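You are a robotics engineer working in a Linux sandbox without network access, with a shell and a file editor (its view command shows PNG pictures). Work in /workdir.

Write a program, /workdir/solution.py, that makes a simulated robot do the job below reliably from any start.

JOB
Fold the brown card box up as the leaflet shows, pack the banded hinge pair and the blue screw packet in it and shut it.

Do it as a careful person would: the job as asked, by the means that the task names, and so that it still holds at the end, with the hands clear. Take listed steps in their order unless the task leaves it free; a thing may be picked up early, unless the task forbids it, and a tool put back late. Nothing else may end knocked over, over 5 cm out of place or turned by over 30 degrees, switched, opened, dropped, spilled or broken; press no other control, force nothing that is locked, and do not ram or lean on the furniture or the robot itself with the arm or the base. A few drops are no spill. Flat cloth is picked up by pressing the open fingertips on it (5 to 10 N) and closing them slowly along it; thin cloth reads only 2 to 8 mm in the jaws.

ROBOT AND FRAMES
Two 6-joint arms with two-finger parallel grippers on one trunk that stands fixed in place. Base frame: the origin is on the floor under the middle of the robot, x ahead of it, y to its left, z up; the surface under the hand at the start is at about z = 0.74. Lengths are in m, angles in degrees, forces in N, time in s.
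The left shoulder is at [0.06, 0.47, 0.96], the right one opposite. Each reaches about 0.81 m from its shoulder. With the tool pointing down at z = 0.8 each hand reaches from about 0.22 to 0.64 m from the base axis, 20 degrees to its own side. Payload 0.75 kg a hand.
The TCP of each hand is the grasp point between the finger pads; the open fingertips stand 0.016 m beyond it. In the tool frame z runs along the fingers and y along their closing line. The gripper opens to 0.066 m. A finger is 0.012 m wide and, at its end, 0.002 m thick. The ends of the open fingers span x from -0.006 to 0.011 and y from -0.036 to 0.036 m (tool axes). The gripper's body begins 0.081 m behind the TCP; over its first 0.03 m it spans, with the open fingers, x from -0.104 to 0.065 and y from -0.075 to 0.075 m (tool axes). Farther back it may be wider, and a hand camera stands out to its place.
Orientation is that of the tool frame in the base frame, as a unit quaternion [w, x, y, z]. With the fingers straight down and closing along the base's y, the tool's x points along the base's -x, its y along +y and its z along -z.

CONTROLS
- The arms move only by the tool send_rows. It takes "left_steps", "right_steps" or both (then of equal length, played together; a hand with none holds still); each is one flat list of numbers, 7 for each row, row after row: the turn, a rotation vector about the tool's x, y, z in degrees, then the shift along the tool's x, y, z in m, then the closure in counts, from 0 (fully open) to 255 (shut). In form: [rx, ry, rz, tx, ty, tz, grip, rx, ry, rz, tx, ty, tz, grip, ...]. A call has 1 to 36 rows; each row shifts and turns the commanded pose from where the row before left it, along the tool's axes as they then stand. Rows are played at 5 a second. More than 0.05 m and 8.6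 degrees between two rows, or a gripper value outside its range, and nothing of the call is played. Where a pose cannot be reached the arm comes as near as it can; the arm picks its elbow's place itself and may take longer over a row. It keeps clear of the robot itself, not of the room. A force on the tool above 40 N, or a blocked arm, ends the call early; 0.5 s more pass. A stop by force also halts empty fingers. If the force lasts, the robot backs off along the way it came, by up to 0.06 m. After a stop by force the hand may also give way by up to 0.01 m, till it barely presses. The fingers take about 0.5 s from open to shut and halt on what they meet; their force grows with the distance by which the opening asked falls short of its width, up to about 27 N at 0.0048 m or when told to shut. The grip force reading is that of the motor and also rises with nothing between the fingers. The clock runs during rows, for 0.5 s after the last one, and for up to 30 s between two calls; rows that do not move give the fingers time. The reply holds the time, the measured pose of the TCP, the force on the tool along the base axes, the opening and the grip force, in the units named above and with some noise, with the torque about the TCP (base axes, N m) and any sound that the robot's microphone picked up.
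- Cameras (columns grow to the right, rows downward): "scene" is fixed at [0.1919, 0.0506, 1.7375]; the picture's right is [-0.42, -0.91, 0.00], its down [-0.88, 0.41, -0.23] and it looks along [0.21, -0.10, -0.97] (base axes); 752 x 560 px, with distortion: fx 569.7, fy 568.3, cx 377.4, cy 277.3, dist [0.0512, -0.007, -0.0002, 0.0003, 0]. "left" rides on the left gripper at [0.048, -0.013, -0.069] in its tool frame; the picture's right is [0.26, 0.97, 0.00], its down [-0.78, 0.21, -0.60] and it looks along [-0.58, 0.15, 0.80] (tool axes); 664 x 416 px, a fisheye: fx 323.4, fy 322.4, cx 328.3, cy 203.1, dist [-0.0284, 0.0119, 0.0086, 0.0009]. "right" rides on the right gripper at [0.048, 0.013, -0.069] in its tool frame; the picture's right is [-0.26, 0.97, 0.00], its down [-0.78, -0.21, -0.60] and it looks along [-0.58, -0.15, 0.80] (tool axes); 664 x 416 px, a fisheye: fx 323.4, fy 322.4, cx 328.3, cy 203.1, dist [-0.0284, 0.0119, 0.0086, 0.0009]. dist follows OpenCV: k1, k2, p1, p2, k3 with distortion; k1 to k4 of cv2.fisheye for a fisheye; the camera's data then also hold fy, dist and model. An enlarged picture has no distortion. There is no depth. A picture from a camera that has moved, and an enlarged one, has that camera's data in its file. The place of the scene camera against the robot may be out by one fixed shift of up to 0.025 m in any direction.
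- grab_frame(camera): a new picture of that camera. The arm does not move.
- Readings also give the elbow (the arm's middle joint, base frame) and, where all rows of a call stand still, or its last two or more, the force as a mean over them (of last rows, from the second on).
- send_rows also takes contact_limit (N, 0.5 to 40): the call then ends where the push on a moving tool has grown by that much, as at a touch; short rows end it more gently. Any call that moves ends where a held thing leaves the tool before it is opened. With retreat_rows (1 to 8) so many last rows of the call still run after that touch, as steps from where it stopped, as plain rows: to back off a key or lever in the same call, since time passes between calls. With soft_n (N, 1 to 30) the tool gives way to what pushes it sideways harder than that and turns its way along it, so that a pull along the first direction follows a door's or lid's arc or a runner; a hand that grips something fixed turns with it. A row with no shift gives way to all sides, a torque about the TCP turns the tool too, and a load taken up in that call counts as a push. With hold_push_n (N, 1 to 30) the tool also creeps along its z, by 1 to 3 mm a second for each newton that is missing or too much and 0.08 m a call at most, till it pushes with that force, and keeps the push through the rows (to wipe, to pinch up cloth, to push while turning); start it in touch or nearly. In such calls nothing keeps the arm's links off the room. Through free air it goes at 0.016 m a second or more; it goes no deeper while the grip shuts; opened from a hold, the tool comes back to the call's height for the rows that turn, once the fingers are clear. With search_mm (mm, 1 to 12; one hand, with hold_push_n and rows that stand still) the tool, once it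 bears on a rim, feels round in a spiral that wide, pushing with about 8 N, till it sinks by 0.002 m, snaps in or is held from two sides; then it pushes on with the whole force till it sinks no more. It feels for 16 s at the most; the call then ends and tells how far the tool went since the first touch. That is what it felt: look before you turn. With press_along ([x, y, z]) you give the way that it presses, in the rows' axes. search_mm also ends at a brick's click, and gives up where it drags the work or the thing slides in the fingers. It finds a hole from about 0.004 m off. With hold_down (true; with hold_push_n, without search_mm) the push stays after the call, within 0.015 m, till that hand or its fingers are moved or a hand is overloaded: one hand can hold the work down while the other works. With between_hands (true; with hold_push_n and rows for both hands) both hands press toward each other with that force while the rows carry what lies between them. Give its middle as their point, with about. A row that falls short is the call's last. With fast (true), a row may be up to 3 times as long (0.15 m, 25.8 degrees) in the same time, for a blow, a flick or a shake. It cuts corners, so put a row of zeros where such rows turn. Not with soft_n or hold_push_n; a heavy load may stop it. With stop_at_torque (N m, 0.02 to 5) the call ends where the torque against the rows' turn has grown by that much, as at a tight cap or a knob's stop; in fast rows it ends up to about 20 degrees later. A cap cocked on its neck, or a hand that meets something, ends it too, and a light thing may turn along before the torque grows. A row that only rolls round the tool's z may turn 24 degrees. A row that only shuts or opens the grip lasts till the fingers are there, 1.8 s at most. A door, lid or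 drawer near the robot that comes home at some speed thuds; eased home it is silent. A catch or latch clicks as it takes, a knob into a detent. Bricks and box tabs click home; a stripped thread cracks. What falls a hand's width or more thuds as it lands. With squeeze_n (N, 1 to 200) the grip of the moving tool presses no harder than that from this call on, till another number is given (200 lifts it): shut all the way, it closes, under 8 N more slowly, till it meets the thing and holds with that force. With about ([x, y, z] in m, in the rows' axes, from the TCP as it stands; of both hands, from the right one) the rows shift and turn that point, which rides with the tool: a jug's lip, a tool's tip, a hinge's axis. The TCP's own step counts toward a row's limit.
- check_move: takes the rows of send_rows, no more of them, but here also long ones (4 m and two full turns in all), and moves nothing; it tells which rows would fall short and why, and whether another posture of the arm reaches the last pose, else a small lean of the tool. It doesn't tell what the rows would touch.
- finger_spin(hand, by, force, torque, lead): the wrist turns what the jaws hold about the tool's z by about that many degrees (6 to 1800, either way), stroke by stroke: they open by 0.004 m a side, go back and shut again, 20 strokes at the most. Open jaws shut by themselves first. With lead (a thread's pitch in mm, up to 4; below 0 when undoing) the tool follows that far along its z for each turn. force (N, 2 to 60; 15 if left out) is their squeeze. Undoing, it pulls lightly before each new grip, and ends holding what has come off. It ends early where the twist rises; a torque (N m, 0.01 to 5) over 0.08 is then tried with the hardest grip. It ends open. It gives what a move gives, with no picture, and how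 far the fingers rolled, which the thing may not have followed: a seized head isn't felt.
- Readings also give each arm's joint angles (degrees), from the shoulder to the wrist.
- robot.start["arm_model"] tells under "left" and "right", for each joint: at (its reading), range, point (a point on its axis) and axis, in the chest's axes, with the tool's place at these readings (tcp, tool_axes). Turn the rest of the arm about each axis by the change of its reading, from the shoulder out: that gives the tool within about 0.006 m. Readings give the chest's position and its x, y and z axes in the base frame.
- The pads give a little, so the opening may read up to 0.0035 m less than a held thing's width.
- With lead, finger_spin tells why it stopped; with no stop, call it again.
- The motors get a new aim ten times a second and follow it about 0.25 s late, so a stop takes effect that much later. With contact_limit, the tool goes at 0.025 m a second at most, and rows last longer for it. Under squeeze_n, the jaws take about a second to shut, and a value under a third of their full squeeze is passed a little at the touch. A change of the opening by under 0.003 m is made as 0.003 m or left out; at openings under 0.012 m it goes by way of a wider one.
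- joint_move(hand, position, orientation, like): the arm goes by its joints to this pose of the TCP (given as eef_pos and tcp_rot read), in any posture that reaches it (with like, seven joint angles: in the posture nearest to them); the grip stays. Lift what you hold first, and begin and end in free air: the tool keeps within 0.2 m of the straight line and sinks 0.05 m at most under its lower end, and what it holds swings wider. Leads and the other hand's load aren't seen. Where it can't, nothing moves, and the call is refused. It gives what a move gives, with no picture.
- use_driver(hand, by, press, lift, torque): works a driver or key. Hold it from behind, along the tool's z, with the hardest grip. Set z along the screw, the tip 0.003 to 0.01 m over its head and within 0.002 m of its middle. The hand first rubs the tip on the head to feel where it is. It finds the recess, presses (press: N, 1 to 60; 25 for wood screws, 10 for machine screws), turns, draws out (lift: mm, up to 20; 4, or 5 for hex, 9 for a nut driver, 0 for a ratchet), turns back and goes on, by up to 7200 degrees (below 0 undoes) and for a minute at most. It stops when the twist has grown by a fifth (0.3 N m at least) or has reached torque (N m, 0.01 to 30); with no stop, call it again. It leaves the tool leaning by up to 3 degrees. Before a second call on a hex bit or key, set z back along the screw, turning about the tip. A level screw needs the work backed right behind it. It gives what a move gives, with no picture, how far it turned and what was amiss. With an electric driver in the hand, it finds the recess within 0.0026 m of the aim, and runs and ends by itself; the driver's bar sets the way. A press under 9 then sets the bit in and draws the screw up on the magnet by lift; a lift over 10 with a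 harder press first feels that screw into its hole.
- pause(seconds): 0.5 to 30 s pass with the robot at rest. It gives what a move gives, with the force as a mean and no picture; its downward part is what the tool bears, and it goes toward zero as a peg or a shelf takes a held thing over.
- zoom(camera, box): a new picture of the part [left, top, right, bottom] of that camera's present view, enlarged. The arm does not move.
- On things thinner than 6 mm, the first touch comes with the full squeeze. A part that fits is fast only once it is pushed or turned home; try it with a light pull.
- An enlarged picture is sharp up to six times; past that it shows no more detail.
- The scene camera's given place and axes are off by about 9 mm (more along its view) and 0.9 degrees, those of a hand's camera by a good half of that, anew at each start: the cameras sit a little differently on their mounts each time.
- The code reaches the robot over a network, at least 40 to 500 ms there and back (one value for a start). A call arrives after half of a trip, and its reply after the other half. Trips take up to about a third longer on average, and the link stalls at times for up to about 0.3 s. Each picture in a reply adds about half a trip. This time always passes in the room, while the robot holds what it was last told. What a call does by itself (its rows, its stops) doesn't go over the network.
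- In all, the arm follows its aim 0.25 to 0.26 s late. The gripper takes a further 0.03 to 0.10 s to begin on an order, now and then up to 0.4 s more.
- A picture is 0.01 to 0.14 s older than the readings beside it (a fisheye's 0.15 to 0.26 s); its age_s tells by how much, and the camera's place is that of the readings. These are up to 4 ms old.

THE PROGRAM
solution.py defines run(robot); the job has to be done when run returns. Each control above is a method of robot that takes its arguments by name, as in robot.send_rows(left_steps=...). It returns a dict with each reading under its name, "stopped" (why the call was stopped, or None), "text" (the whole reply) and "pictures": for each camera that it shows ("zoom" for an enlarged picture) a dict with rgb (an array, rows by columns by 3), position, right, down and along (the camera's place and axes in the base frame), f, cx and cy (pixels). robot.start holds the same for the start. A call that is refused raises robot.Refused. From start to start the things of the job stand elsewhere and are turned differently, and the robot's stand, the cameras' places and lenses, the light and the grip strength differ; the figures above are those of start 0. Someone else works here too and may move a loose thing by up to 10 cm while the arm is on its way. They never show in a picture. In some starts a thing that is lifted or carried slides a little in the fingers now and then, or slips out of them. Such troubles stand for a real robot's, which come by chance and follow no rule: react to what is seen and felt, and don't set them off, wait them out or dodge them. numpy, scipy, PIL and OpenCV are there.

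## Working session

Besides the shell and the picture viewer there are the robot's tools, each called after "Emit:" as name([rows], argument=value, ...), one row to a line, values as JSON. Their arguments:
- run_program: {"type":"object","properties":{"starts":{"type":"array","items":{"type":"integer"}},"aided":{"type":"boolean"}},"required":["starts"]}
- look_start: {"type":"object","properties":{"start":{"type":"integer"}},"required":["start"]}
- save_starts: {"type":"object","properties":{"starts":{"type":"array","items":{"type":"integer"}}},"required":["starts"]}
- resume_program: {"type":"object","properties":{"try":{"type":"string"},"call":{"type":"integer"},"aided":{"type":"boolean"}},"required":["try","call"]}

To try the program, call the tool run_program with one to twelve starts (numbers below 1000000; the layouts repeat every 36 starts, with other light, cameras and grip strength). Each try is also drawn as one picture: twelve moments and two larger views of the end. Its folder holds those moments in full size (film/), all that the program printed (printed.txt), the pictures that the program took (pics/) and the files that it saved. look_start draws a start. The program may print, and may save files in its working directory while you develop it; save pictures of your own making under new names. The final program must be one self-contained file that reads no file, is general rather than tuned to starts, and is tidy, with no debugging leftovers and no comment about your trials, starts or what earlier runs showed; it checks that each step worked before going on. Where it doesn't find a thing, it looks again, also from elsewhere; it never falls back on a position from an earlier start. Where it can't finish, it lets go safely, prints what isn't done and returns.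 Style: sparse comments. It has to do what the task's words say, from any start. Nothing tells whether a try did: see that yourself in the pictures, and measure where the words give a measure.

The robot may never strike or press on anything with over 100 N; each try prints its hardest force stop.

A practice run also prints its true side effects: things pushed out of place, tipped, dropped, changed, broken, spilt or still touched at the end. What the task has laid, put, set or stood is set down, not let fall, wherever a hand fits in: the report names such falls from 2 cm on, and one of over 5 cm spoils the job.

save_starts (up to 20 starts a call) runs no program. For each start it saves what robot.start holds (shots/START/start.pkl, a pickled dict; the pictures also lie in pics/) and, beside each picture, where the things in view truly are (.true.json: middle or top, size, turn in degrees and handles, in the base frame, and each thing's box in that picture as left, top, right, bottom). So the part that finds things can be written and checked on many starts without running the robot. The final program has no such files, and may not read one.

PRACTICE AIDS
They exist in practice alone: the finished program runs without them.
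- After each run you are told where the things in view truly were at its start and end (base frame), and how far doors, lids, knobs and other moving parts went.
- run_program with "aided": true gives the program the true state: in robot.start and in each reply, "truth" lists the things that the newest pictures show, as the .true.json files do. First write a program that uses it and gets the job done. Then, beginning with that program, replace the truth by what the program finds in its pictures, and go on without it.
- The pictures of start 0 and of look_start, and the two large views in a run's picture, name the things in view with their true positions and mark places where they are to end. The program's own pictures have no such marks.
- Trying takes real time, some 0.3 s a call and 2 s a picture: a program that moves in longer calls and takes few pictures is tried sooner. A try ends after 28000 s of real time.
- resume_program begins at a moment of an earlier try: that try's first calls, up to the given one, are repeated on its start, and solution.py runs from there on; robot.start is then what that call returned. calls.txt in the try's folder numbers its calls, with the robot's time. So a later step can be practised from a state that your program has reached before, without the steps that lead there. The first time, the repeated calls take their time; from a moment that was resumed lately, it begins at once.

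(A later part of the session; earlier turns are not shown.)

```bash
cd /workdir; wc -l src/*.py; cat src/f_items.py
```

```text
  315 src/a_kin.py
   85 src/b_box.py
  169 src/c_eye.py
  177 src/d_look.py
  348 src/e_fold.py
  308 src/f_items.py
  192 src/g_job.py
 1594 total
# ---------------------------------------------------------------- the things to pack

# The mark is the part that has a colour of its own: the hinge pair's band, and all of the packet.
Kind = namedtuple('Kind', 'name length width height mark')
HINGE, PACKET = Kind('hinge pair', 123, 43, 18, 56), Kind('screw packet', 72, 42, 22, 72)
MAP_LOW, MAP_HIGH, CELL = vec(170, -470), vec(760, 330), 1.5
TABLE_MIDDLE = vec(*product((290, 580), (-330, 330)))
# The part of the table that the box and the hands need for folding.
WORK_LOW, WORK_HIGH = vec(235, -38), vec(522, 500)
GRIP_HEIGHT, CARRY_HEIGHT, TALLEST, CHEST_FRONT = 3, 72, 135, 150
# How the hand may stand on a thing, most upright first: which way round, its lean along the thing, and its lean across it.
POSTURES = sorted(product((0, 180), range(-54, 55, 6), range(-12, 13, 4)), key=lambda p: abs(p[1]) + 3 * abs(p[2]))
# The jaws set a thing straight across, but not along: only from these postures can it be laid flat into the box.
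UPRIGHT = [posture for posture in POSTURES if not posture[1]]


class Item(namedtuple('Item', 'kind x y yaw')):
    @property
    def origin(self):
        return vec(self.x, self.y, TABLE)

    def footprint(self, ends=0, sides=0):
        a, b = self.kind.length / 2 + ends, self.kind.width / 2 + sides
        return self.origin + vec(*product(np.linspace(-a, a, 17), np.linspace(-b, b, 9), [0])) @ rz(self.yaw).T

    def grip(self, turned, along, across):
        height = GRIP_HEIGHT + 28 * abs(sin(across)) + 4 * abs(sin(along))
        return Way(self.origin + height * Z, rz(self.yaw) @ rx(across) @ ry(along) @ tool(turned, 0), OPEN)


def cells(points):
    return (np.asarray(points)[:, 1::-1] - MAP_LOW[::-1]) / CELL


def covered(points, like):
    return cv2.fillConvexPoly(np.zeros(like.shape, np.uint8), cv2.convexHull(np.int32(cells(points))), 1)


def edge_directions(image):
    """The edges as complex numbers of twice their normal's angle, and of size 1 where they are clear."""
    slope = np.tensordot((1, 1j), np.gradient(np.log(image)), 1)
    return slope ** 2 / (np.abs(slope) ** 2 + 0.015 ** 2)


def vote(views, height, test):
    """Maps of the plane at that height: its edges, and how far the views agree on each test (-1 to 1, and 0 where none sees)."""
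    total, count = 0, 0
    for view in views:
        rgb, known = (view.from_above(image, MAP_LOW, MAP_HIGH, CELL, height) for image in (view.rgb + np.float32(1), view.known))
        warm = warmth(rgb) - view.cast
        grey = rgb[(known > 0) & (np.abs(warm) < 0.04) & (covered(TABLE_MIDDLE, known) > 0)]
        if len(grey) > 500:
            table, green = np.median(grey, 0), np.maximum(rgb[..., 1], 1)
            around = cv2.medianBlur(np.uint8(np.where(known, green, table[1]) - 1), 85) + 1.0
            holds, edges = test(*(rgb / table).transpose(2, 0, 1), green / around, warm), edge_directions(green)
            total, count = total + known * np.array([edges.real, edges.imag, *2 * np.float32(holds) - 1]), count + known
    return np.float32(total / np.maximum(count, 1))


def looks_blue(red, green, blue, contrast, warm):
    return [closed(warm < -0.13, 4)] * 2


def looks_banded(red, green, blue, contrast, warm):
    """Paler than what lies around it, and cream or printed on. Card is redder than that."""
    plain = (red < 1.15 * green) & (blue < 1.12 * green)
    cream = plain & (green > 1.06 * blue) & (green > 0.9)
    pale = plain & (contrast > 1.2)
    body = closed(pale | cream, 4)
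    return body, body & closed(cream | (body & ~pale), 5)


def looks_bare(red, green, blue, contrast, warm):
    """Grey like the table, and smooth like it."""
    return (np.abs(warm) < 0.05) & (blue > 0.5) & (blue < 1.6), closed(np.abs(edge_directions(green)) > 0.8, 8) == 0


def recognise(views, kind, expected=None):
    """The best match of the thing's colours and outline, or None. Where it is expected, a part in view will do."""
    maps = vote(views, 0.8 * kind.height, looks_banded if kind is HINGE else looks_blue)
    best, half = (0.98 if len(views) == 1 else 0.7, None), 54
    if np.ndim(maps) < 3:
        return None
    x, y = CELL * np.mgrid[-half:half + 1, -half:half + 1]
    places = MAP_LOW + CELL * (half + np.indices(np.subtract(maps.shape[1:], 2 * half)).transpose(1, 2, 0))
    bonus = 0.25 * (np.linalg.norm(places - expected[1:3], axis=2) < 25) if expected else 0
    for yaw in range(0, 180, 2):
        along, across = np.abs(x * cos(yaw) + y * sin(yaw)), np.abs(y * cos(yaw) - x * sin(yaw))
        mark, body, halo = ((along < length / 2 + rim) & (across < kind.width / 2 + rim)
                            for length, rim in ((kind.mark, 0), (kind.length, 0), (kind.length, 9)))
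        sides = np.exp(-(across - kind.width / 2) ** 2 / 8) * (along < kind.length / 2)
        ends = sum(np.exp(-(along - length / 2) ** 2 / 8) for length in (kind.length, kind.mark)) * (across < kind.width / 2)
        edges = (ends - sides) / np.sum(ends + sides)
        patterns = edges * cos(2 * yaw), edges * sin(2 * yaw), *((mark / mark.sum() - a / a.sum()) / 4 for a in (halo & ~body, halo & ~mark))
        score = bonus + sum(cv2.matchTemplate(seen, np.float32(pattern), cv2.TM_CCORR) for seen, pattern in zip(maps, patterns))
        if score.max() > best[0]:
            best = score.max(), Item(kind, *places.reshape(-1, 2)[score.argmax()], yaw)
    return best[1]


class Packer(Folder):
    """Finds the things to pack, and moves them with the right hand."""

    def scan(self):
        """Views of the table beside the box."""
        self.park('left')
        views = []
        for x, y, azimuth in ((470, -30, 75), (400, -130, 10), (500, -200, 25)):
            self.stand(right=self.arms['right'].gaze(vec(x, y, TABLE), tool(azimuth, 0), 400))
            views += [self.view('right'), self.view('scene')]
        return views

    def map_table(self):
        """Finds both things, the bare table, and how far each point is from whatever else stands on it."""
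        for _ in range(2):
            views = self.scan()
            self.items = {kind: recognise(views, kind) for kind in (HINGE, PACKET)}
            if all(self.items.values()):
                break
        else:
            raise Failed('the things to pack are not found')
        edges, _, grey, smooth = vote(views, 0, looks_bare)
        # The table's front edge is the one long line across the near part of the map.
        row = max(np.flatnonzero(edges[:110, 20:350].mean(1) > 0.45), default=0)
        self.front_edge = MAP_LOW[0] + CELL * row
        self.bare = closed((grey > -0.3) & (grey != 0), 3)
        ours = cv2.dilate(self.under_box(self.box), disc(6))
        for item in self.items.values():
            ours |= covered(item.footprint(12, 12), ours)
        ours[:row + 6] = 1
        coloured, steel = closed((self.bare == 0) & (grey < 0) & (ours == 0), 10), opened((grey > 0) & (smooth < 0) & (ours == 0), 7)
        self.bare = (self.bare | ours) & (1 - steel)
        self.bare[:row + 2] = 0
        self.room = CELL * cv2.distanceTransform(1 - (cv2.erode(coloured, disc(14)) | cv2.erode(steel, disc(4))), cv2.DIST_L2, 5)

    def under_box(self, box):
        return np.bitwise_or.reduce([covered(corners, self.bare) for corners in box.place(CORNERS).values()])

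    def find(self, kind):
        """Looks closely where the thing was last, and all over the table if it is not there."""
        arm, item = self.arms['right'], self.items[kind]
        for _ in range(3):
            azimuth = 10 if self.in_box(item) else atan(*(item.origin - arm.shoulder)[1::-1])
            ways = (arm.gaze(item.origin, tool(azimuth, tilt), 290) for tilt in range(0, 41, 5))
            self.stand(right=next((way for way in ways if arm.reaches(*way[:2])), PARKED['right']))
            seen = recognise([self.view('right')], kind, item)
            if seen and norm(seen.origin - item.origin) < 25:
                self.items[kind] = seen
                return seen
            item = seen or recognise(self.scan(), kind) or item
        raise Failed(f'the {kind.name} is not found')

    def in_box(self, item):
        return bool(np.all(np.abs(self.box.local(item.footprint())[:, :2]) < (93, 77)))

    def clearance(self, way, hand='right'):
        """How far the hand stays from the chest, the table and all that stands on it; very low where it does not reach."""
        arm = self.arms[hand]
        if not arm.reaches(way.tip, way.R):
            return -99
        balls = arm.balls(arm.solve(way))
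        others = np.hypot(sample(self.room, cells(balls)), np.maximum(balls[:, 2] - TABLE - TALLEST, 0))
        walls = 55 if self.box.angle('far side') else CARD
        tray = np.linalg.norm(np.maximum(np.abs(self.box.local(balls[:, :3])) - (88, 73, walls), 0), axis=1)
        x, _, z, r = balls.T
        return min(*np.minimum(others, tray) - r, *(z - r)[2:] - TABLE - 8, *(x - r)[:len(HAND_BALLS) + 1] - CHEST_FRONT, 40)

    def ease(self, item, posture):
        """The clearance of that grip; very low where the wrist could not turn on from it to the box."""
        way = item.grip(*posture)
        if not -135 < wrap(item.yaw + posture[0]) < 170:
            return -99
        return min(self.clearance(way), self.clearance(shifted(way, (CARRY_HEIGHT + 15) * Z)))

    def upright(self, item):
        """The upright posture that keeps best clear, or None where there is none."""
        postures = [posture for posture in UPRIGHT if self.ease(item, posture) > -6]
        return max(postures, key=lambda p: min(self.ease(item, p), 20) - abs(p[2]) + 3 * cos(item.yaw + p[0] - 45), default=None)

    def free_table(self, item):
        rest = self.items[PACKET if item.kind is HINGE else HINGE]
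        return self.bare & (1 - covered(rest.footprint(6, 17), self.bare)) & (1 - self.under_box(self.box))

    def free_spots(self, item, keep_out, yaws):
        """Places on the bare table where the thing is out of the way and the fingers fit beside it, the easiest to get to first."""
        def fits(goal):
            body, fingers = goal.footprint(6, 6), goal.footprint(14 - goal.kind.length / 2, 19)
            return sample(free, cells(np.vstack([body, fingers])), 0).all()

        def effort(goal):
            behind = sample(self.room, cells(np.linspace(item.origin, goal.origin, 15))).min() < 30
            return norm(goal.origin - item.origin) + abs(goal.yaw - item.yaw) / 2 + 150 * behind

        free = self.free_table(item) & (1 - cv2.dilate(keep_out, disc(2)))
        places = [(x, y) for x, y in product(range(268, 620, 8), range(-360, 60, 6)) if sample(free, cells([(x, y)]), 0)]
        return sorted(filter(fits, (Item(item.kind, *place, yaw) for place, yaw in product(places, yaws))), key=effort)

    def handy(self, item, least, postures=UPRIGHT):
        """Whether the thing could be gripped there, with reach to spare."""
        farther = item._replace(x=item.x + 9, y=item.y + 9)
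        return any(self.ease(item, posture) > least and self.ease(farther, posture) > -99 for posture in postures)

    def route(self, kind, start, end):
        """Ways that carry a thing from above the start to above the end, low except where something stands between."""
        twist = turn_vector(start.R.T @ end.R)
        low = [Way(start.tip + t * (end.tip - start.tip) + CARRY_HEIGHT * Z, start.R @ turn(t * twist), 0) for t in np.linspace(0, 1, 11)]
        spines = [way.tip + np.outer(np.linspace(-0.5, 0.5, 5) * kind.length, way.R[:, 0]) for way in low]
        blocked = [self.clearance(way) < 4 or sample(self.room, cells(spine)).min() < kind.width / 2 + 8 for way, spine in zip(low, spines)]
        high = [shifted(way, (TALLEST + 20 - CARRY_HEIGHT) * Z) for way in low]
        return [b if rise and self.arms['right'].reaches(b.tip, b.R) else a for a, b, rise in zip(low, high, ndimage.binary_dilation(blocked))]

    def shift(self, item, keep_out):
        """Carries the thing to a free place where an upright hand can take it."""
        spots = self.free_spots(item, keep_out, 15 * (round(item.yaw / 15) + np.arange(-6, 7)))
        for least in (14, 5, -6):
            postures = [posture for posture in POSTURES if self.ease(item, posture) > least][:5]
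            for goal in (goal for goal in spots if postures and self.handy(goal, least)):
                for posture in (posture for posture in postures if self.ease(goal, posture) > least):
                    if all(self.clearance(way) > least for way in self.route(item.kind, item.grip(*posture), goal.grip(*posture))):
                        return self.carry(item, posture, goal, goal.grip(*posture))
        self.draw_near(item, keep_out)

    def pressing_ways(self, hand, item, goal, least):
        """Ways that press on the thing's top, as upright as the reach allows, and keep clear all the way to the goal; or None."""
        arm, tips = self.arms[hand], np.linspace(item.origin, goal.origin, 7) + item.kind.height * Z
        for skew in (0, -15, 15, -30, 30, -45):
            tools = [arm.leaning([tip], 0, 57, skew) for tip in tips]
            if all(R is not None for R in tools):
                ways = [Way(tip + 6 * norm(R[:2, 2]) * Z, R, 16, -(8 if item.kind is PACKET else 20) * Z) for tip, R in zip(tips, tools)]
                if all(self.clearance(way, hand) > least for way in ways):
                    return ways

    def draw_near(self, item, keep_out):
        """Where no grip will do, a hand presses on the thing and draws it to a better place."""
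        goals = [self.free_spots(item, taken, [item.yaw]) for taken in (keep_out, self.under_box(self.box))]
        free = self.free_table(item)
        for least, spots, postures, hand in product((5, -8), goals, (UPRIGHT, POSTURES[:50]), HANDS[::-1]):
            for goal in spots if self.pressing_ways(hand, item, item, least) else []:
                line = cells(np.linspace(item.footprint(), goal.footprint(), 12).reshape(-1, 3))
                if norm(goal.origin - item.origin) > 25 and np.mean(sample(free, line, 0)) > 0.98 and self.handy(goal, least + 3, postures):
                    ways = self.pressing_ways(hand, item, goal, least)
                    if ways:
                        return self.drag(hand, goal, ways)
        raise Upset(f'there is no way to move the {item.kind.name}')

    def drag(self, hand, goal, ways):
        self.park(other(hand))
        self.come(hand, relaxed(ways[0]), Z * 90)
        self.move(hand, relaxed(ways[0]), ways[0], speed=3, rows=3)
        if self.miss(hand)[2] < -7:
            raise Upset(f'the {goal.kind.name} is not under the fingers')
        self.move(hand, *ways[1:], speed=7, spin=3)
        self.move(hand, shifted(ways[-1], -np.clip(self.miss(hand), -20, 20) * (1, 1, 0)), rows=4)
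        self.items[goal.kind] = goal
        self.leave(hand)
        self.park(hand)

    def pick(self, item, posture):
        """Looks at the thing once more from right above, and grips it."""
        self.stand(right=shifted(item.grip(*posture), (CARRY_HEIGHT + 15) * Z), left=PARKED['left'])
        seen = recognise([self.view('right')], item.kind, item) or item
        if norm(seen.origin - item.origin) > 15:
            raise Upset(f'the {item.kind.name} has been moved')
        grip = seen._replace(yaw=item.yaw + wrap(seen.yaw - item.yaw, 180)).grip(*posture)
        self.move('right', shifted(grip, 30 * Z), speed=13)
        self.settle('right')
        self.move('right', grip, speed=6)
        if self.miss('right')[2] > 7:
            raise Upset('a finger has landed on something')
        self.move('right', grip._replace(gap=0), rows=7, squeeze_n=200)
        if not 14 < self.gap('right') < 50:
            raise Upset(f'the {item.kind.name} is not in the grip')
        return grip

    def carry(self, item, posture, goal, down):
        """Grips the thing, and sets it down at that way."""
        grip, down = self.pick(item, posture), down._replace(gap=0)
        width, (up, *across) = self.gap('right'), self.route(item.kind, grip, down)
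        try:
            for ways, speed in (([up], 10), (across, 18), ([shifted(down, CARRY_HEIGHT * Z)], 8), ([shifted(down, 9 * Z)], 8)):
                self.move('right', *ways, speed=speed, carrying=True)
                self.settle('right')
                if self.gap('right') < 8:
                    raise Upset(f'the {item.kind.name} has slipped out')
            self.move('right', down._replace(force=-4 * Z), speed=2, rows=5)
            if self.miss('right')[2] > 11:
                raise Upset(f'the {item.kind.name} does not reach the bottom')
        except Upset:
            self.put_back(item.kind, grip)
            raise
        self.items[item.kind] = goal
        self.move('right', down._replace(gap=width + 11), rows=5)
        self.leave('right', 110 * (Z if abs(down.R[2, 2]) < 0.93 else -down.R[:, 2]))

    def put_back(self, kind, grip):
        """Sets what the hand still holds down where it was taken."""
        way = self.arms['right'].way
        if self.gap('right') > 8:
            self.move('right', *self.route(kind, way._replace(tip=vec(*way.tip[:2], grip.tip[2])), grip), speed=10)
            self.move('right', grip._replace(gap=0, force=-4 * Z), speed=6)

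    def put_in(self, item, y):
        """Lays the thing along the box; the hand leans as little as its reach allows."""
        ways = (self.at((0, y, CARD + GRIP_HEIGHT + item.kind.width / 2 * sin(lean)), rx(lean) @ tool(0, 0)) for lean in range(0, 21, 2))
        way = next((way for way in ways if self.arms['right'].reaches(way.tip + CARRY_HEIGHT * Z, way.R)), None)
        if way is None:
            raise Upset('the box is out of reach')
        self.carry(item, self.upright(item), Item(item.kind, *way.tip[:2], self.box.yaw), way)
```

```bash
cd /workdir; cat src/g_job.py; cat src/c_eye.py
```

```text
# ---------------------------------------------------------------- the job

def turning_place(yaw):
    return Box(*(vec(350, 170, 0) - rz(yaw) @ MIDDLE)[:2], yaw, {})


class Job(Packer):
    """The steps in their order, each checked by a look and tried again where it has not worked."""

    def attempt(self, *moves):
        try:
            for move in moves:
                move()
        except Upset:
            self.back_out()

    def place(self, x, y):
        for _ in range(12):
            box = self.box
            if abs(box.yaw) > 45:
                self.attempt(lambda: self.swivel(turning_place(box.yaw - np.clip(box.yaw, -40, 40))))
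            elif abs(box.yaw) > 5 and box.angle('front wall') < 15:
                self.attempt(lambda: self.swivel(Box(x, y, 0, box.angles)))
            elif norm((box.x - x, box.y - y)) > 12:
                self.attempt(lambda: self.slide(x, y))
            elif abs(box.yaw) > 8 and box.angle('front wall') > 80:
                self.attempt(self.square_tray)
            else:
                return
            self.look()
        raise Failed('the box does not slide to its place')

    def place_tray(self, x, y):
        """Near the robot, but so far on the table that a press on the floor cannot tip it."""
        farther = max(self.front_edge + 66 - x, 0)
        self.place(x + farther, y - 0.55 * farther)

    def raise_panel(self, name, x, y, least, *pressing):
        """A small rise is hard to see, so a stroke follows each lift and shows whether it has worked."""
        for step in range(8):
            angle = self.box.angle(name)
            if angle >= least:
                return
            if angle < 28:
                self.place(x + 14 * (step % 3), y)
                self.attempt(lambda: self.lift_edge(name))
                self.box = self.box.folded({name: 19})
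                self.look()
            self.attempt(lambda: self.stroke(name) if angle < 55 or not pressing else self.press_over(name, *pressing))
            self.look(name)
        raise Failed(f'the {name} does not stay up')

    def get_ready(self):
        for _ in range(3):
            self.park(*HANDS)
            self.find_blank()
            if self.calibrate():
                return
        raise Failed('the flat box is not found')

    def needed_room(self):
        """What the blank sweeps on its way to the work, and the work itself."""
        room = covered(vec(*product(*zip(WORK_LOW, WORK_HIGH))), self.bare)
        for t in np.linspace(0, 1, 13):
            box = self.box.toward(Box(410, 178, 0, {}), t) if abs(self.box.yaw) < 45 else turning_place(self.box.yaw * t)
            room |= cv2.dilate(self.under_box(box), disc(3 + round(8 * t)))
        return room

    def clear_way(self):
        """Sets aside the things to pack where they lie in the way of the folding."""
        self.map_table()
        room = self.needed_room()
        for _ in range(7):
            todo = [kind for kind, item in self.items.items() if sample(room, cells(item.footprint(2, 14)), 0).any()]
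            if not todo:
                return
            for kind in todo:
                self.attempt(lambda: self.shift(self.find(kind), room))
                self.find(kind)
        raise Failed('there is no room for folding')

    def raise_sides(self):
        self.raise_panel('far side', 400, 178, 80, 40, 154, 30)
        self.raise_panel('near side', 405, 178, 80, 40, 154, 30)

    def fold_ears(self):
        """Pressing a side over leaves its ears bent back a little; one that is missed is sought farther in."""
        for side, x in (('far', -62), ('near', 62)):
            todo = {f'{side} {end} ear': cycle((-15, -15, 45, 85)) for end in ('front', 'back')}
            for _ in range(6):
                self.place(398, 180)
                self.attempt(lambda: self.hold('right', (x, -110), tool(90, 45), 20),
                             *[lambda ear=ear: self.fold_ear(ear, next(todo[ear])) for ear in todo], lambda: self.leave('right'))
                self.look()
                todo = {ear: starts for ear, starts in todo.items() if not self.box.angle(ear)}
                if not todo:
                    break
            else:
                raise Failed(f'the {side} ears do not stay in')

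    def hold_floor(self):
        self.hold('left', (0, 15), tool(-90, 46), 0)

    def fold_front(self):
        for step in range(6):
            if self.box.angle('inner wall') < 9:
                self.place(398 + 14 * (step % 3), 178)
                self.attempt(lambda: self.lift_edge('inner wall'))
                self.look('inner wall')
                if self.box.angle('inner wall') < 9:
                    continue
            self.place(398, 200)
            self.attempt(self.hold_floor, self.scoop_front, lambda: self.leave('left'))
            self.look('front wall', 'inner wall')
            if self.box.angle('front wall') > 22:
                break
        else:
            raise Failed('the front wall does not come up')
        self.close_front()

    def close_front(self):
        for _ in range(5):
            self.place_tray(346, 144)
            self.heard = ''
            roll = self.roll_again if self.box.angle('inner wall') > 45 else self.roll_front
            self.attempt(self.hold_floor, roll, self.pinch_front, self.lock_front)
            self.look('front wall')
            if self.box.angle('front wall') > (68 if 'click' in self.heard else 80):
                self.box = self.box.folded(LOCKED)
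                return
        raise Failed('the front wall does not lock')

    def crease_lid(self):
        self.raise_panel('flap', 395, 50, 58)
        self.raise_panel('near wing', 405, 55, 90, 46, 165, 15)
        self.raise_panel('far wing', 385, 55, 90, 46, 165, 15)

    def raise_lid(self):
        for _ in range(3):
            self.place_tray(335, 55)
            self.attempt(lambda: self.hold('right', (-42, 36), tool(35, 19), 0), self.lift_lid, lambda: self.leave('right', Z * 70))
            self.look('back wall')
            if self.box.angle('back wall') > 26:
                return
        raise Failed('the back wall does not stay up')

    def pack(self):
        for kind in (HINGE, PACKET):
            for _ in range(8):
                self.look()
                item, hinge = self.find(kind), self.items[HINGE]
                if self.in_box(item):
                    break
                if self.upright(item):
                    front = kind is HINGE or self.box.local(hinge.origin)[1] > 10
                    self.attempt(lambda: self.put_in(item, -21 if front else 35))
                else:
                    self.attempt(lambda: self.shift(item, self.under_box(self.box)))
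            else:
                raise Failed(f'the {kind.name} is not in the box')

    def shut(self):
        for _ in range(3):
            self.attempt(self.lid_over, self.tuck)
            self.look('back wall', 'lid')
            if self.box.angle('lid') + self.box.angle('back wall') > 172:
                return
        raise Failed('the lid does not stay shut')


STEPS = {
    'find the flat box': Job.get_ready,
    'make room for folding': Job.clear_way,
    'raise the sides': Job.raise_sides,
    'turn the ears in': Job.fold_ears,
    'fold and lock the front wall': Job.fold_front,
    "crease the lid's flap and wings": Job.crease_lid,
    'raise the back wall': Job.raise_lid,
    'pack the hinge pair and the screw packet': Job.pack,
    'shut the lid': Job.shut}


def run(robot):
    job, todo = Job(robot), list(STEPS)
    try:
        while todo:
            STEPS[todo[0]](job)
            todo.pop(0)
        print('The box is folded, packed and shut.')
    except (Failed, robot.Refused) as trouble:
        job.back_out()
        print(f"Stopped: {trouble}. Not done: {', '.join(todo)}.")
# ---------------------------------------------------------------- seeing

def picture_pose(picture):
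    u, _, v = np.linalg.svd(np.array([picture['right'], picture['down'], picture['along']]).T)
    return 1000 * np.array(picture['position']), u @ v


def disc(radius):
    return cv2.getStructuringElement(cv2.MORPH_ELLIPSE, (2 * radius + 1, 2 * radius + 1))


def closed(mask, radius=2):
    return cv2.morphologyEx(mask.astype(np.uint8), cv2.MORPH_CLOSE, disc(radius))


def opened(mask, radius):
    return cv2.morphologyEx(mask.astype(np.uint8), cv2.MORPH_OPEN, disc(radius))


def warmth(rgb):
    """Red against blue; where the red is burnt out, it is guessed from the other two."""
    red, green, blue = rgb.transpose(2, 0, 1)
    unclipped = np.maximum(red, green * (green / (blue + 1)) ** 0.75)
    red = red + (unclipped - red) * np.clip((red - 212) / 12, 0, 1)
    return (red - blue) / (red + green + blue + 20)


def sample(image, uv, order=1):
    return ndimage.map_coordinates(image, [uv[:, 1], uv[:, 0]], order=order, mode='nearest')


class View:
    """A picture without distortion: what in it is card, and where its camera stood."""

    def __init__(self, picture, camera=None, q=None):
        self.camera, self.q = camera, q
        self.given = self.pose = picture_pose(picture)
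        self.f = picture['f']
        fisheye = picture.get('model') == 'fisheye'
        self.size = (920, 620) if fisheye else picture['rgb'].shape[1::-1]
        self.centre = vec(*self.size) / 2 if fisheye else vec(picture['cx'], picture['cy'])
        lens = np.array([[self.f, 0, picture['cx']], [0, picture.get('fy', self.f), picture['cy']], [0, 0, 1]])
        plain = np.array([[self.f, 0, self.centre[0]], [0, self.f, self.centre[1]], [0, 0, 1]])
        maps = (cv2.fisheye if fisheye else cv2).initUndistortRectifyMap(
            lens, np.array(picture.get('dist', np.zeros(5)), float), np.eye(3), plain, self.size, cv2.CV_32FC1)
        rgb = cv2.GaussianBlur(cv2.remap(picture['rgb'], *maps, cv2.INTER_LINEAR).astype(np.float32), (0, 0), 0.8)
        light, warm = rgb.sum(2), warmth(rgb)
        bright = np.percentile(light, 90)
        grey = warm[(light > 0.4 * bright) & (warm < 0.09)]
        self.rgb, self.cast = np.uint8(rgb + 0.5), np.median(grey) if len(grey) > 3000 else 0.01
        self.card = closed(opened(warm - self.cast > 0.072, 1))
        self.frame = cv2.remap(np.ones(picture['rgb'].shape[:2], np.uint8), *maps, cv2.INTER_NEAREST)
        self.lit = self.frame & (1 - opened(light < bright * np.where(np.abs(warm - self.cast - 0.075) < 0.035, 0.3, 0.17), 2))
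        self.hide(self.blank())

    def hide(self, mask):
        """Takes out what the robot covers, and measures the distance to the card's outline."""
        self.known = self.lit & (mask == 0)
        card, bare = self.known & self.card, self.known & (1 - self.card)
        self.distance = cv2.distanceTransform(1 - card, cv2.DIST_L2, 5) - cv2.distanceTransform(1 - bare, cv2.DIST_L2, 5)
        self.distance -= 0.5 * np.sign(self.distance)
        self.clear = cv2.erode(self.known, disc(4), borderValue=0)

    def project(self, points, pose=None):
        p, R = pose or self.pose
        c = (points - p) @ R
        return self.centre + self.f * c[:, :2] / np.maximum(c[:, 2:], 15)

    def blank(self):
        return np.zeros(self.size[::-1], np.uint8)

    def draw(self, box):
        mask = self.blank()
        for corners in box.place(CORNERS).values():
            cv2.fillConvexPoly(mask, cv2.convexHull(np.round(16 * self.project(corners)).astype(np.int32)), 1, shift=4)
        return mask

    def outline(self, box):
        """The points of the box's edges that lie on its outline here, per panel."""
        inner = cv2.erode(closed(self.draw(box)), disc(1))
        chosen = {}
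        for name, points in box.place(EDGES).items():
            uv = self.project(points)
            keep = (sample(inner, uv, 0) == 0) & (sample(self.clear, uv, 0) > 0)
            if keep.any():
                chosen[name] = EDGES[name][keep]
        return chosen

    def misses(self, box, outline, pose=None):
        if not outline:
            return np.zeros(0)
        return sample(self.distance, self.project(np.vstack(list(box.place(outline).values())), pose))

    def mismatch(self, box):
        return cv2.countNonZero((self.draw(box) ^ self.card) & self.known)

    def from_above(self, image, low, high, step, height=CARD):
        """The picture as a map of the plane at that height; rows run along x."""
        x, y = np.mgrid[low[0]:high[0]:step, low[1]:high[1]:step]
        uv = self.project(np.c_[x.ravel(), y.ravel(), np.full(x.size, TABLE + height)]).astype(np.float32).reshape(*x.shape, 2)
        return cv2.remap(image, uv[..., 0], uv[..., 1], cv2.INTER_LINEAR)

    def plan(self, box, low, step, size):
        shape, eye = np.zeros((size, size), np.float32), self.pose[0]
        for corners in box.place(CORNERS).values():
            flat = eye + (corners - eye) * (eye[2] - TABLE - CARD) / np.maximum(eye[2] - corners[:, 2:], 20)
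            cv2.fillConvexPoly(shape, cv2.convexHull(np.round(16 * (flat[:, 1::-1] - low[::-1]) / step).astype(np.int32)), 1, shift=4)
        return shape


def solve(residuals, x, spread, scale, rounds=4, start=None):
    """Robust Gauss-Newton with a prior of that spread about the start; residuals are in pixels."""
    x, spread = np.array(x, float), np.asarray(spread, float)
    start = x.copy() if start is None else start
    for _ in range(rounds):
        r = residuals(x)
        J = np.array([(residuals(x + d) - residuals(x - d)) / 0.3 for d in 0.15 * np.eye(len(x))]).T
        weight = 0.1 / (1 + (r / scale) ** 2) ** 2 / max(scale / 2, 1) ** 2
        x -= np.linalg.solve(J.T @ (weight[:, None] * J) + np.diag(spread ** -2), J.T @ (weight * r) + (x - start) / spread ** 2)
    return x


def search(views, box, reach, turns, step=4):
    """The best place for the box within that reach and among those turns."""
    low, high = box.origin[:2] - 340, box.origin[:2] + 340
    maps = [view.from_above(view.known * (2 * view.card.astype(np.float32) - 1), low - reach, high + reach, step) for view in views]
    best = -np.inf, box
    for yaw in box.yaw + np.asarray(turns):
        shapes = [view.plan(box._replace(yaw=yaw), low, step, 680 // step) for view in views]
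        score = sum(cv2.matchTemplate(seen, 2 * shape - cv2.dilate(shape, disc(3)), cv2.TM_CCORR) for seen, shape in zip(maps, shapes))
        i, j = np.unravel_index(score.argmax(), score.shape)
        if score[i, j] > best[0]:
            best = score[i, j], box._replace(x=box.x + i * step - reach, y=box.y + j * step - reach, yaw=wrap(yaw))
    return best[1]


def refine(views, box, names=(), scales=(10, 4, 2)):
    """Fits the box's place and the named creases to the outlines."""
    def at(x):
        return Box(*x[:3], box.angles).folded(dict(zip(names, x[3:])))

    x = start = vec(*box[:3], *map(box.angle, names))
    for scale in scales:
        outlines = [view.outline(at(x)) for view in views]
        x = solve(lambda x: np.concatenate([view.misses(at(x), outline) for view, outline in zip(views, outlines)]),
                  x, [15, 15, 6] + [8] * len(names), scale, 3, start)
    return at(x)


def agreement(views, box, names=PANELS):
    """The share of the outline of the named panels that lies on the card's edge, and how much of it is in view."""
    misses = np.concatenate([view.misses(box, {n: p for n, p in view.outline(box).items() if n in names}) for view in views])
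    return (np.mean(np.abs(misses) < 2) if len(misses) else 0.0), len(misses)


def fit(views, box, names):
    """Tries all angles of the named creases, two at a time, and refines the best."""
    for scales in ((10, 4), (4, 2)):
        for pair in (names[i:i + 2] for i in range(0, len(names), 2)):
            grid = product(*(range(0, {'inner wall': 130, 'lid': 97}.get(name, 101), 4 * len(pair)) for name in pair))
            box = min((box, *(box.folded(dict(zip(pair, angles))) for angles in grid)), key=lambda b: sum(view.mismatch(b) for view in views))
        box = refine(views, box, names, scales)
    return box


def track(views, box, names, reach):
    """Fits the box both from where it was left and from the best match within that reach."""
    starts = box, search(views, box, reach, range(-reach // 5, reach // 5 + 1, 3))
    return max((fit(views, start, names) for start in starts), key=lambda b: agreement(views, b)[0])
```

```bash
cd /workdir; cat dev/ed.py; cat dev/t20.py; cat dev/sum.py; cat dev/build.py; ls
```

```text
def sub(f,a,b):
    s=open(f).read();assert s.count(a)==1,(f,a,s.count(a));open(f,'w').write(s.replace(a,b))
def between(f,a,b,new):
    s=open(f).read();i=s.index(a);j=s.index(b,i) if b else len(s);open(f,'w').write(s[:i]+new+s[j:])
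from off2 import *
import time;ims=[];rng=np.random.default_rng(1);N=int(sys.argv[1])
for run in sys.argv[2:]:
    j=job(run);T=tape(run);L=open(glob.glob(f'/workdir/runs/{run}/log.txt')[0]).read().split('\n');n=int([l for l in L if l.startswith('MAP')][0].split()[1])
    V=[view(j,run,i) for i in range(n-8,n+1) if T[i][0]=='grab_frame'];j.scan=lambda:V;B=j.box=Box(*pickle.load(open(glob.glob(f'/workdir/runs/{run}/state_clear_way.pkl')[0],'rb'))['box'])
    j.attempt=lambda f:f();j.find=lambda k:j.items[k];o=[]
    def carry(item,p,goal,down): o.append(f'{item.kind.name[0]}{np.int32(item[1:])}{p}>{np.int32(goal[1:])} c%.0f/%.0f h%.0f'%(j.ease(item,p),j.clearance(down),max(w.tip[2] for w in j.route(item.kind,item.grip(*p),down))-740));j.items[item.kind]=goal
    def drag(h,goal,W): o.append(f'DRAG {h}{np.int32(W[0].tip[:2])}>{np.int32(goal[1:])} z{W[0].R[2,2]:.1f} c%.0f/%.0f'%(j.clearance(W[0],h),j.clearance(W[-1],h)));j.items[goal.kind]=goal
    j.drag=drag;j.map_table();ims.append(plot_map(j));j.carry=carry;I=dict(j.items);j.map_table=lambda:0;print(run,j.front_edge)
    for trial in range(N):
        t=time.time();j.box=B;j.items=dict(I);o.clear()
        if trial:
            k=(HINGE,PACKET)[trial%2]
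            while 1:
                a=rng.uniform(0,360);d=rng.uniform(50,100);it=I[k]._replace(x=I[k].x+d*cos(a),y=I[k].y+d*sin(a))
                if sample(j.bare&(1-j.under_box(B))&(1-covered(I[(PACKET,HINGE)[trial%2]].footprint(8,8),j.bare)),cells(it.footprint(10,10)),0).all() or rng.random()<.002: break
            j.items[k]=it;o.append(f'moved {k.name[0]}{np.int32(it[1:])}')
        try:
            j.clear_way();j.box=Box(338+max(j.front_edge-269,0)*.6,46-max(j.front_edge-269,0)*.8,2,{**LOCKED,'far side':90,'near side':90,'back wall':33,'near wing':95,'far wing':95,**{n:90 for n in PANELS if 'ear' in n}});o.append('|')
            for k in(HINGE,PACKET):
                for _ in range(5):
                    if not j.upright(j.items[k]): j.shift(j.items[k],j.under_box(j.box))
                p=j.upright(j.items[k]);o.append('%.0f/%d'%(j.ease(j.items[k],p),p[2]));j.items[k]=Item(k,338,40,0)
        except (Failed,TypeError) as e: o.append('FAILED '+str(e))
        if not trial or 'FAILED' in o[-1]: print('  ',*o,'%.0fs'%(time.time()-t))
cv2.imwrite('/tmp/a.png',np.vstack([np.hstack([cv2.resize(x,None,fx=.6,fy=.6) for x in (ims+[ims[0]*0]*4)[i:i+4]]) for i in range(0,len(ims),4)]))
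"""Dev only: the notable lines of a run's logs."""
import sys,glob,re
for d in sorted(glob.glob(f'/workdir/runs/{sys.argv[1]}*')):
    try: L=open(d+'/log.txt').read().split('\n')
    except OSError: continue
    o=[]
    for l in L:
        if l.startswith('##'): o.append('#%s:%s'%(l.split()[1][:9],l.split()[2]))
        elif l.startswith('CAL'): o.append('CAL'+l[l.index(']')+1:].strip())
        elif l.startswith(('ATTEMPT','FAILED','PICK','DRAG','CARRY')) or 'BAD' in l: o.append('\n   '+re.sub(' +',' ',l)[:110])
        elif 'thud' in l or 'crack' in l: o.append('\n   '+l[:160])
    print(d.split('/')[-1],*o,'|',open(d+'/printed.txt').read().strip()[-200:])
import glob
def source(): return '\n\n'.join(open(f).read() for f in sorted(glob.glob('/workdir/src/*.py')))
if __name__=='__main__':
    import sys
    open(sys.argv[1] if len(sys.argv)>1 else '/workdir/dev/prog.py','w').write(source())
dev
pics
runs
shots
solution.py
src
start0
```

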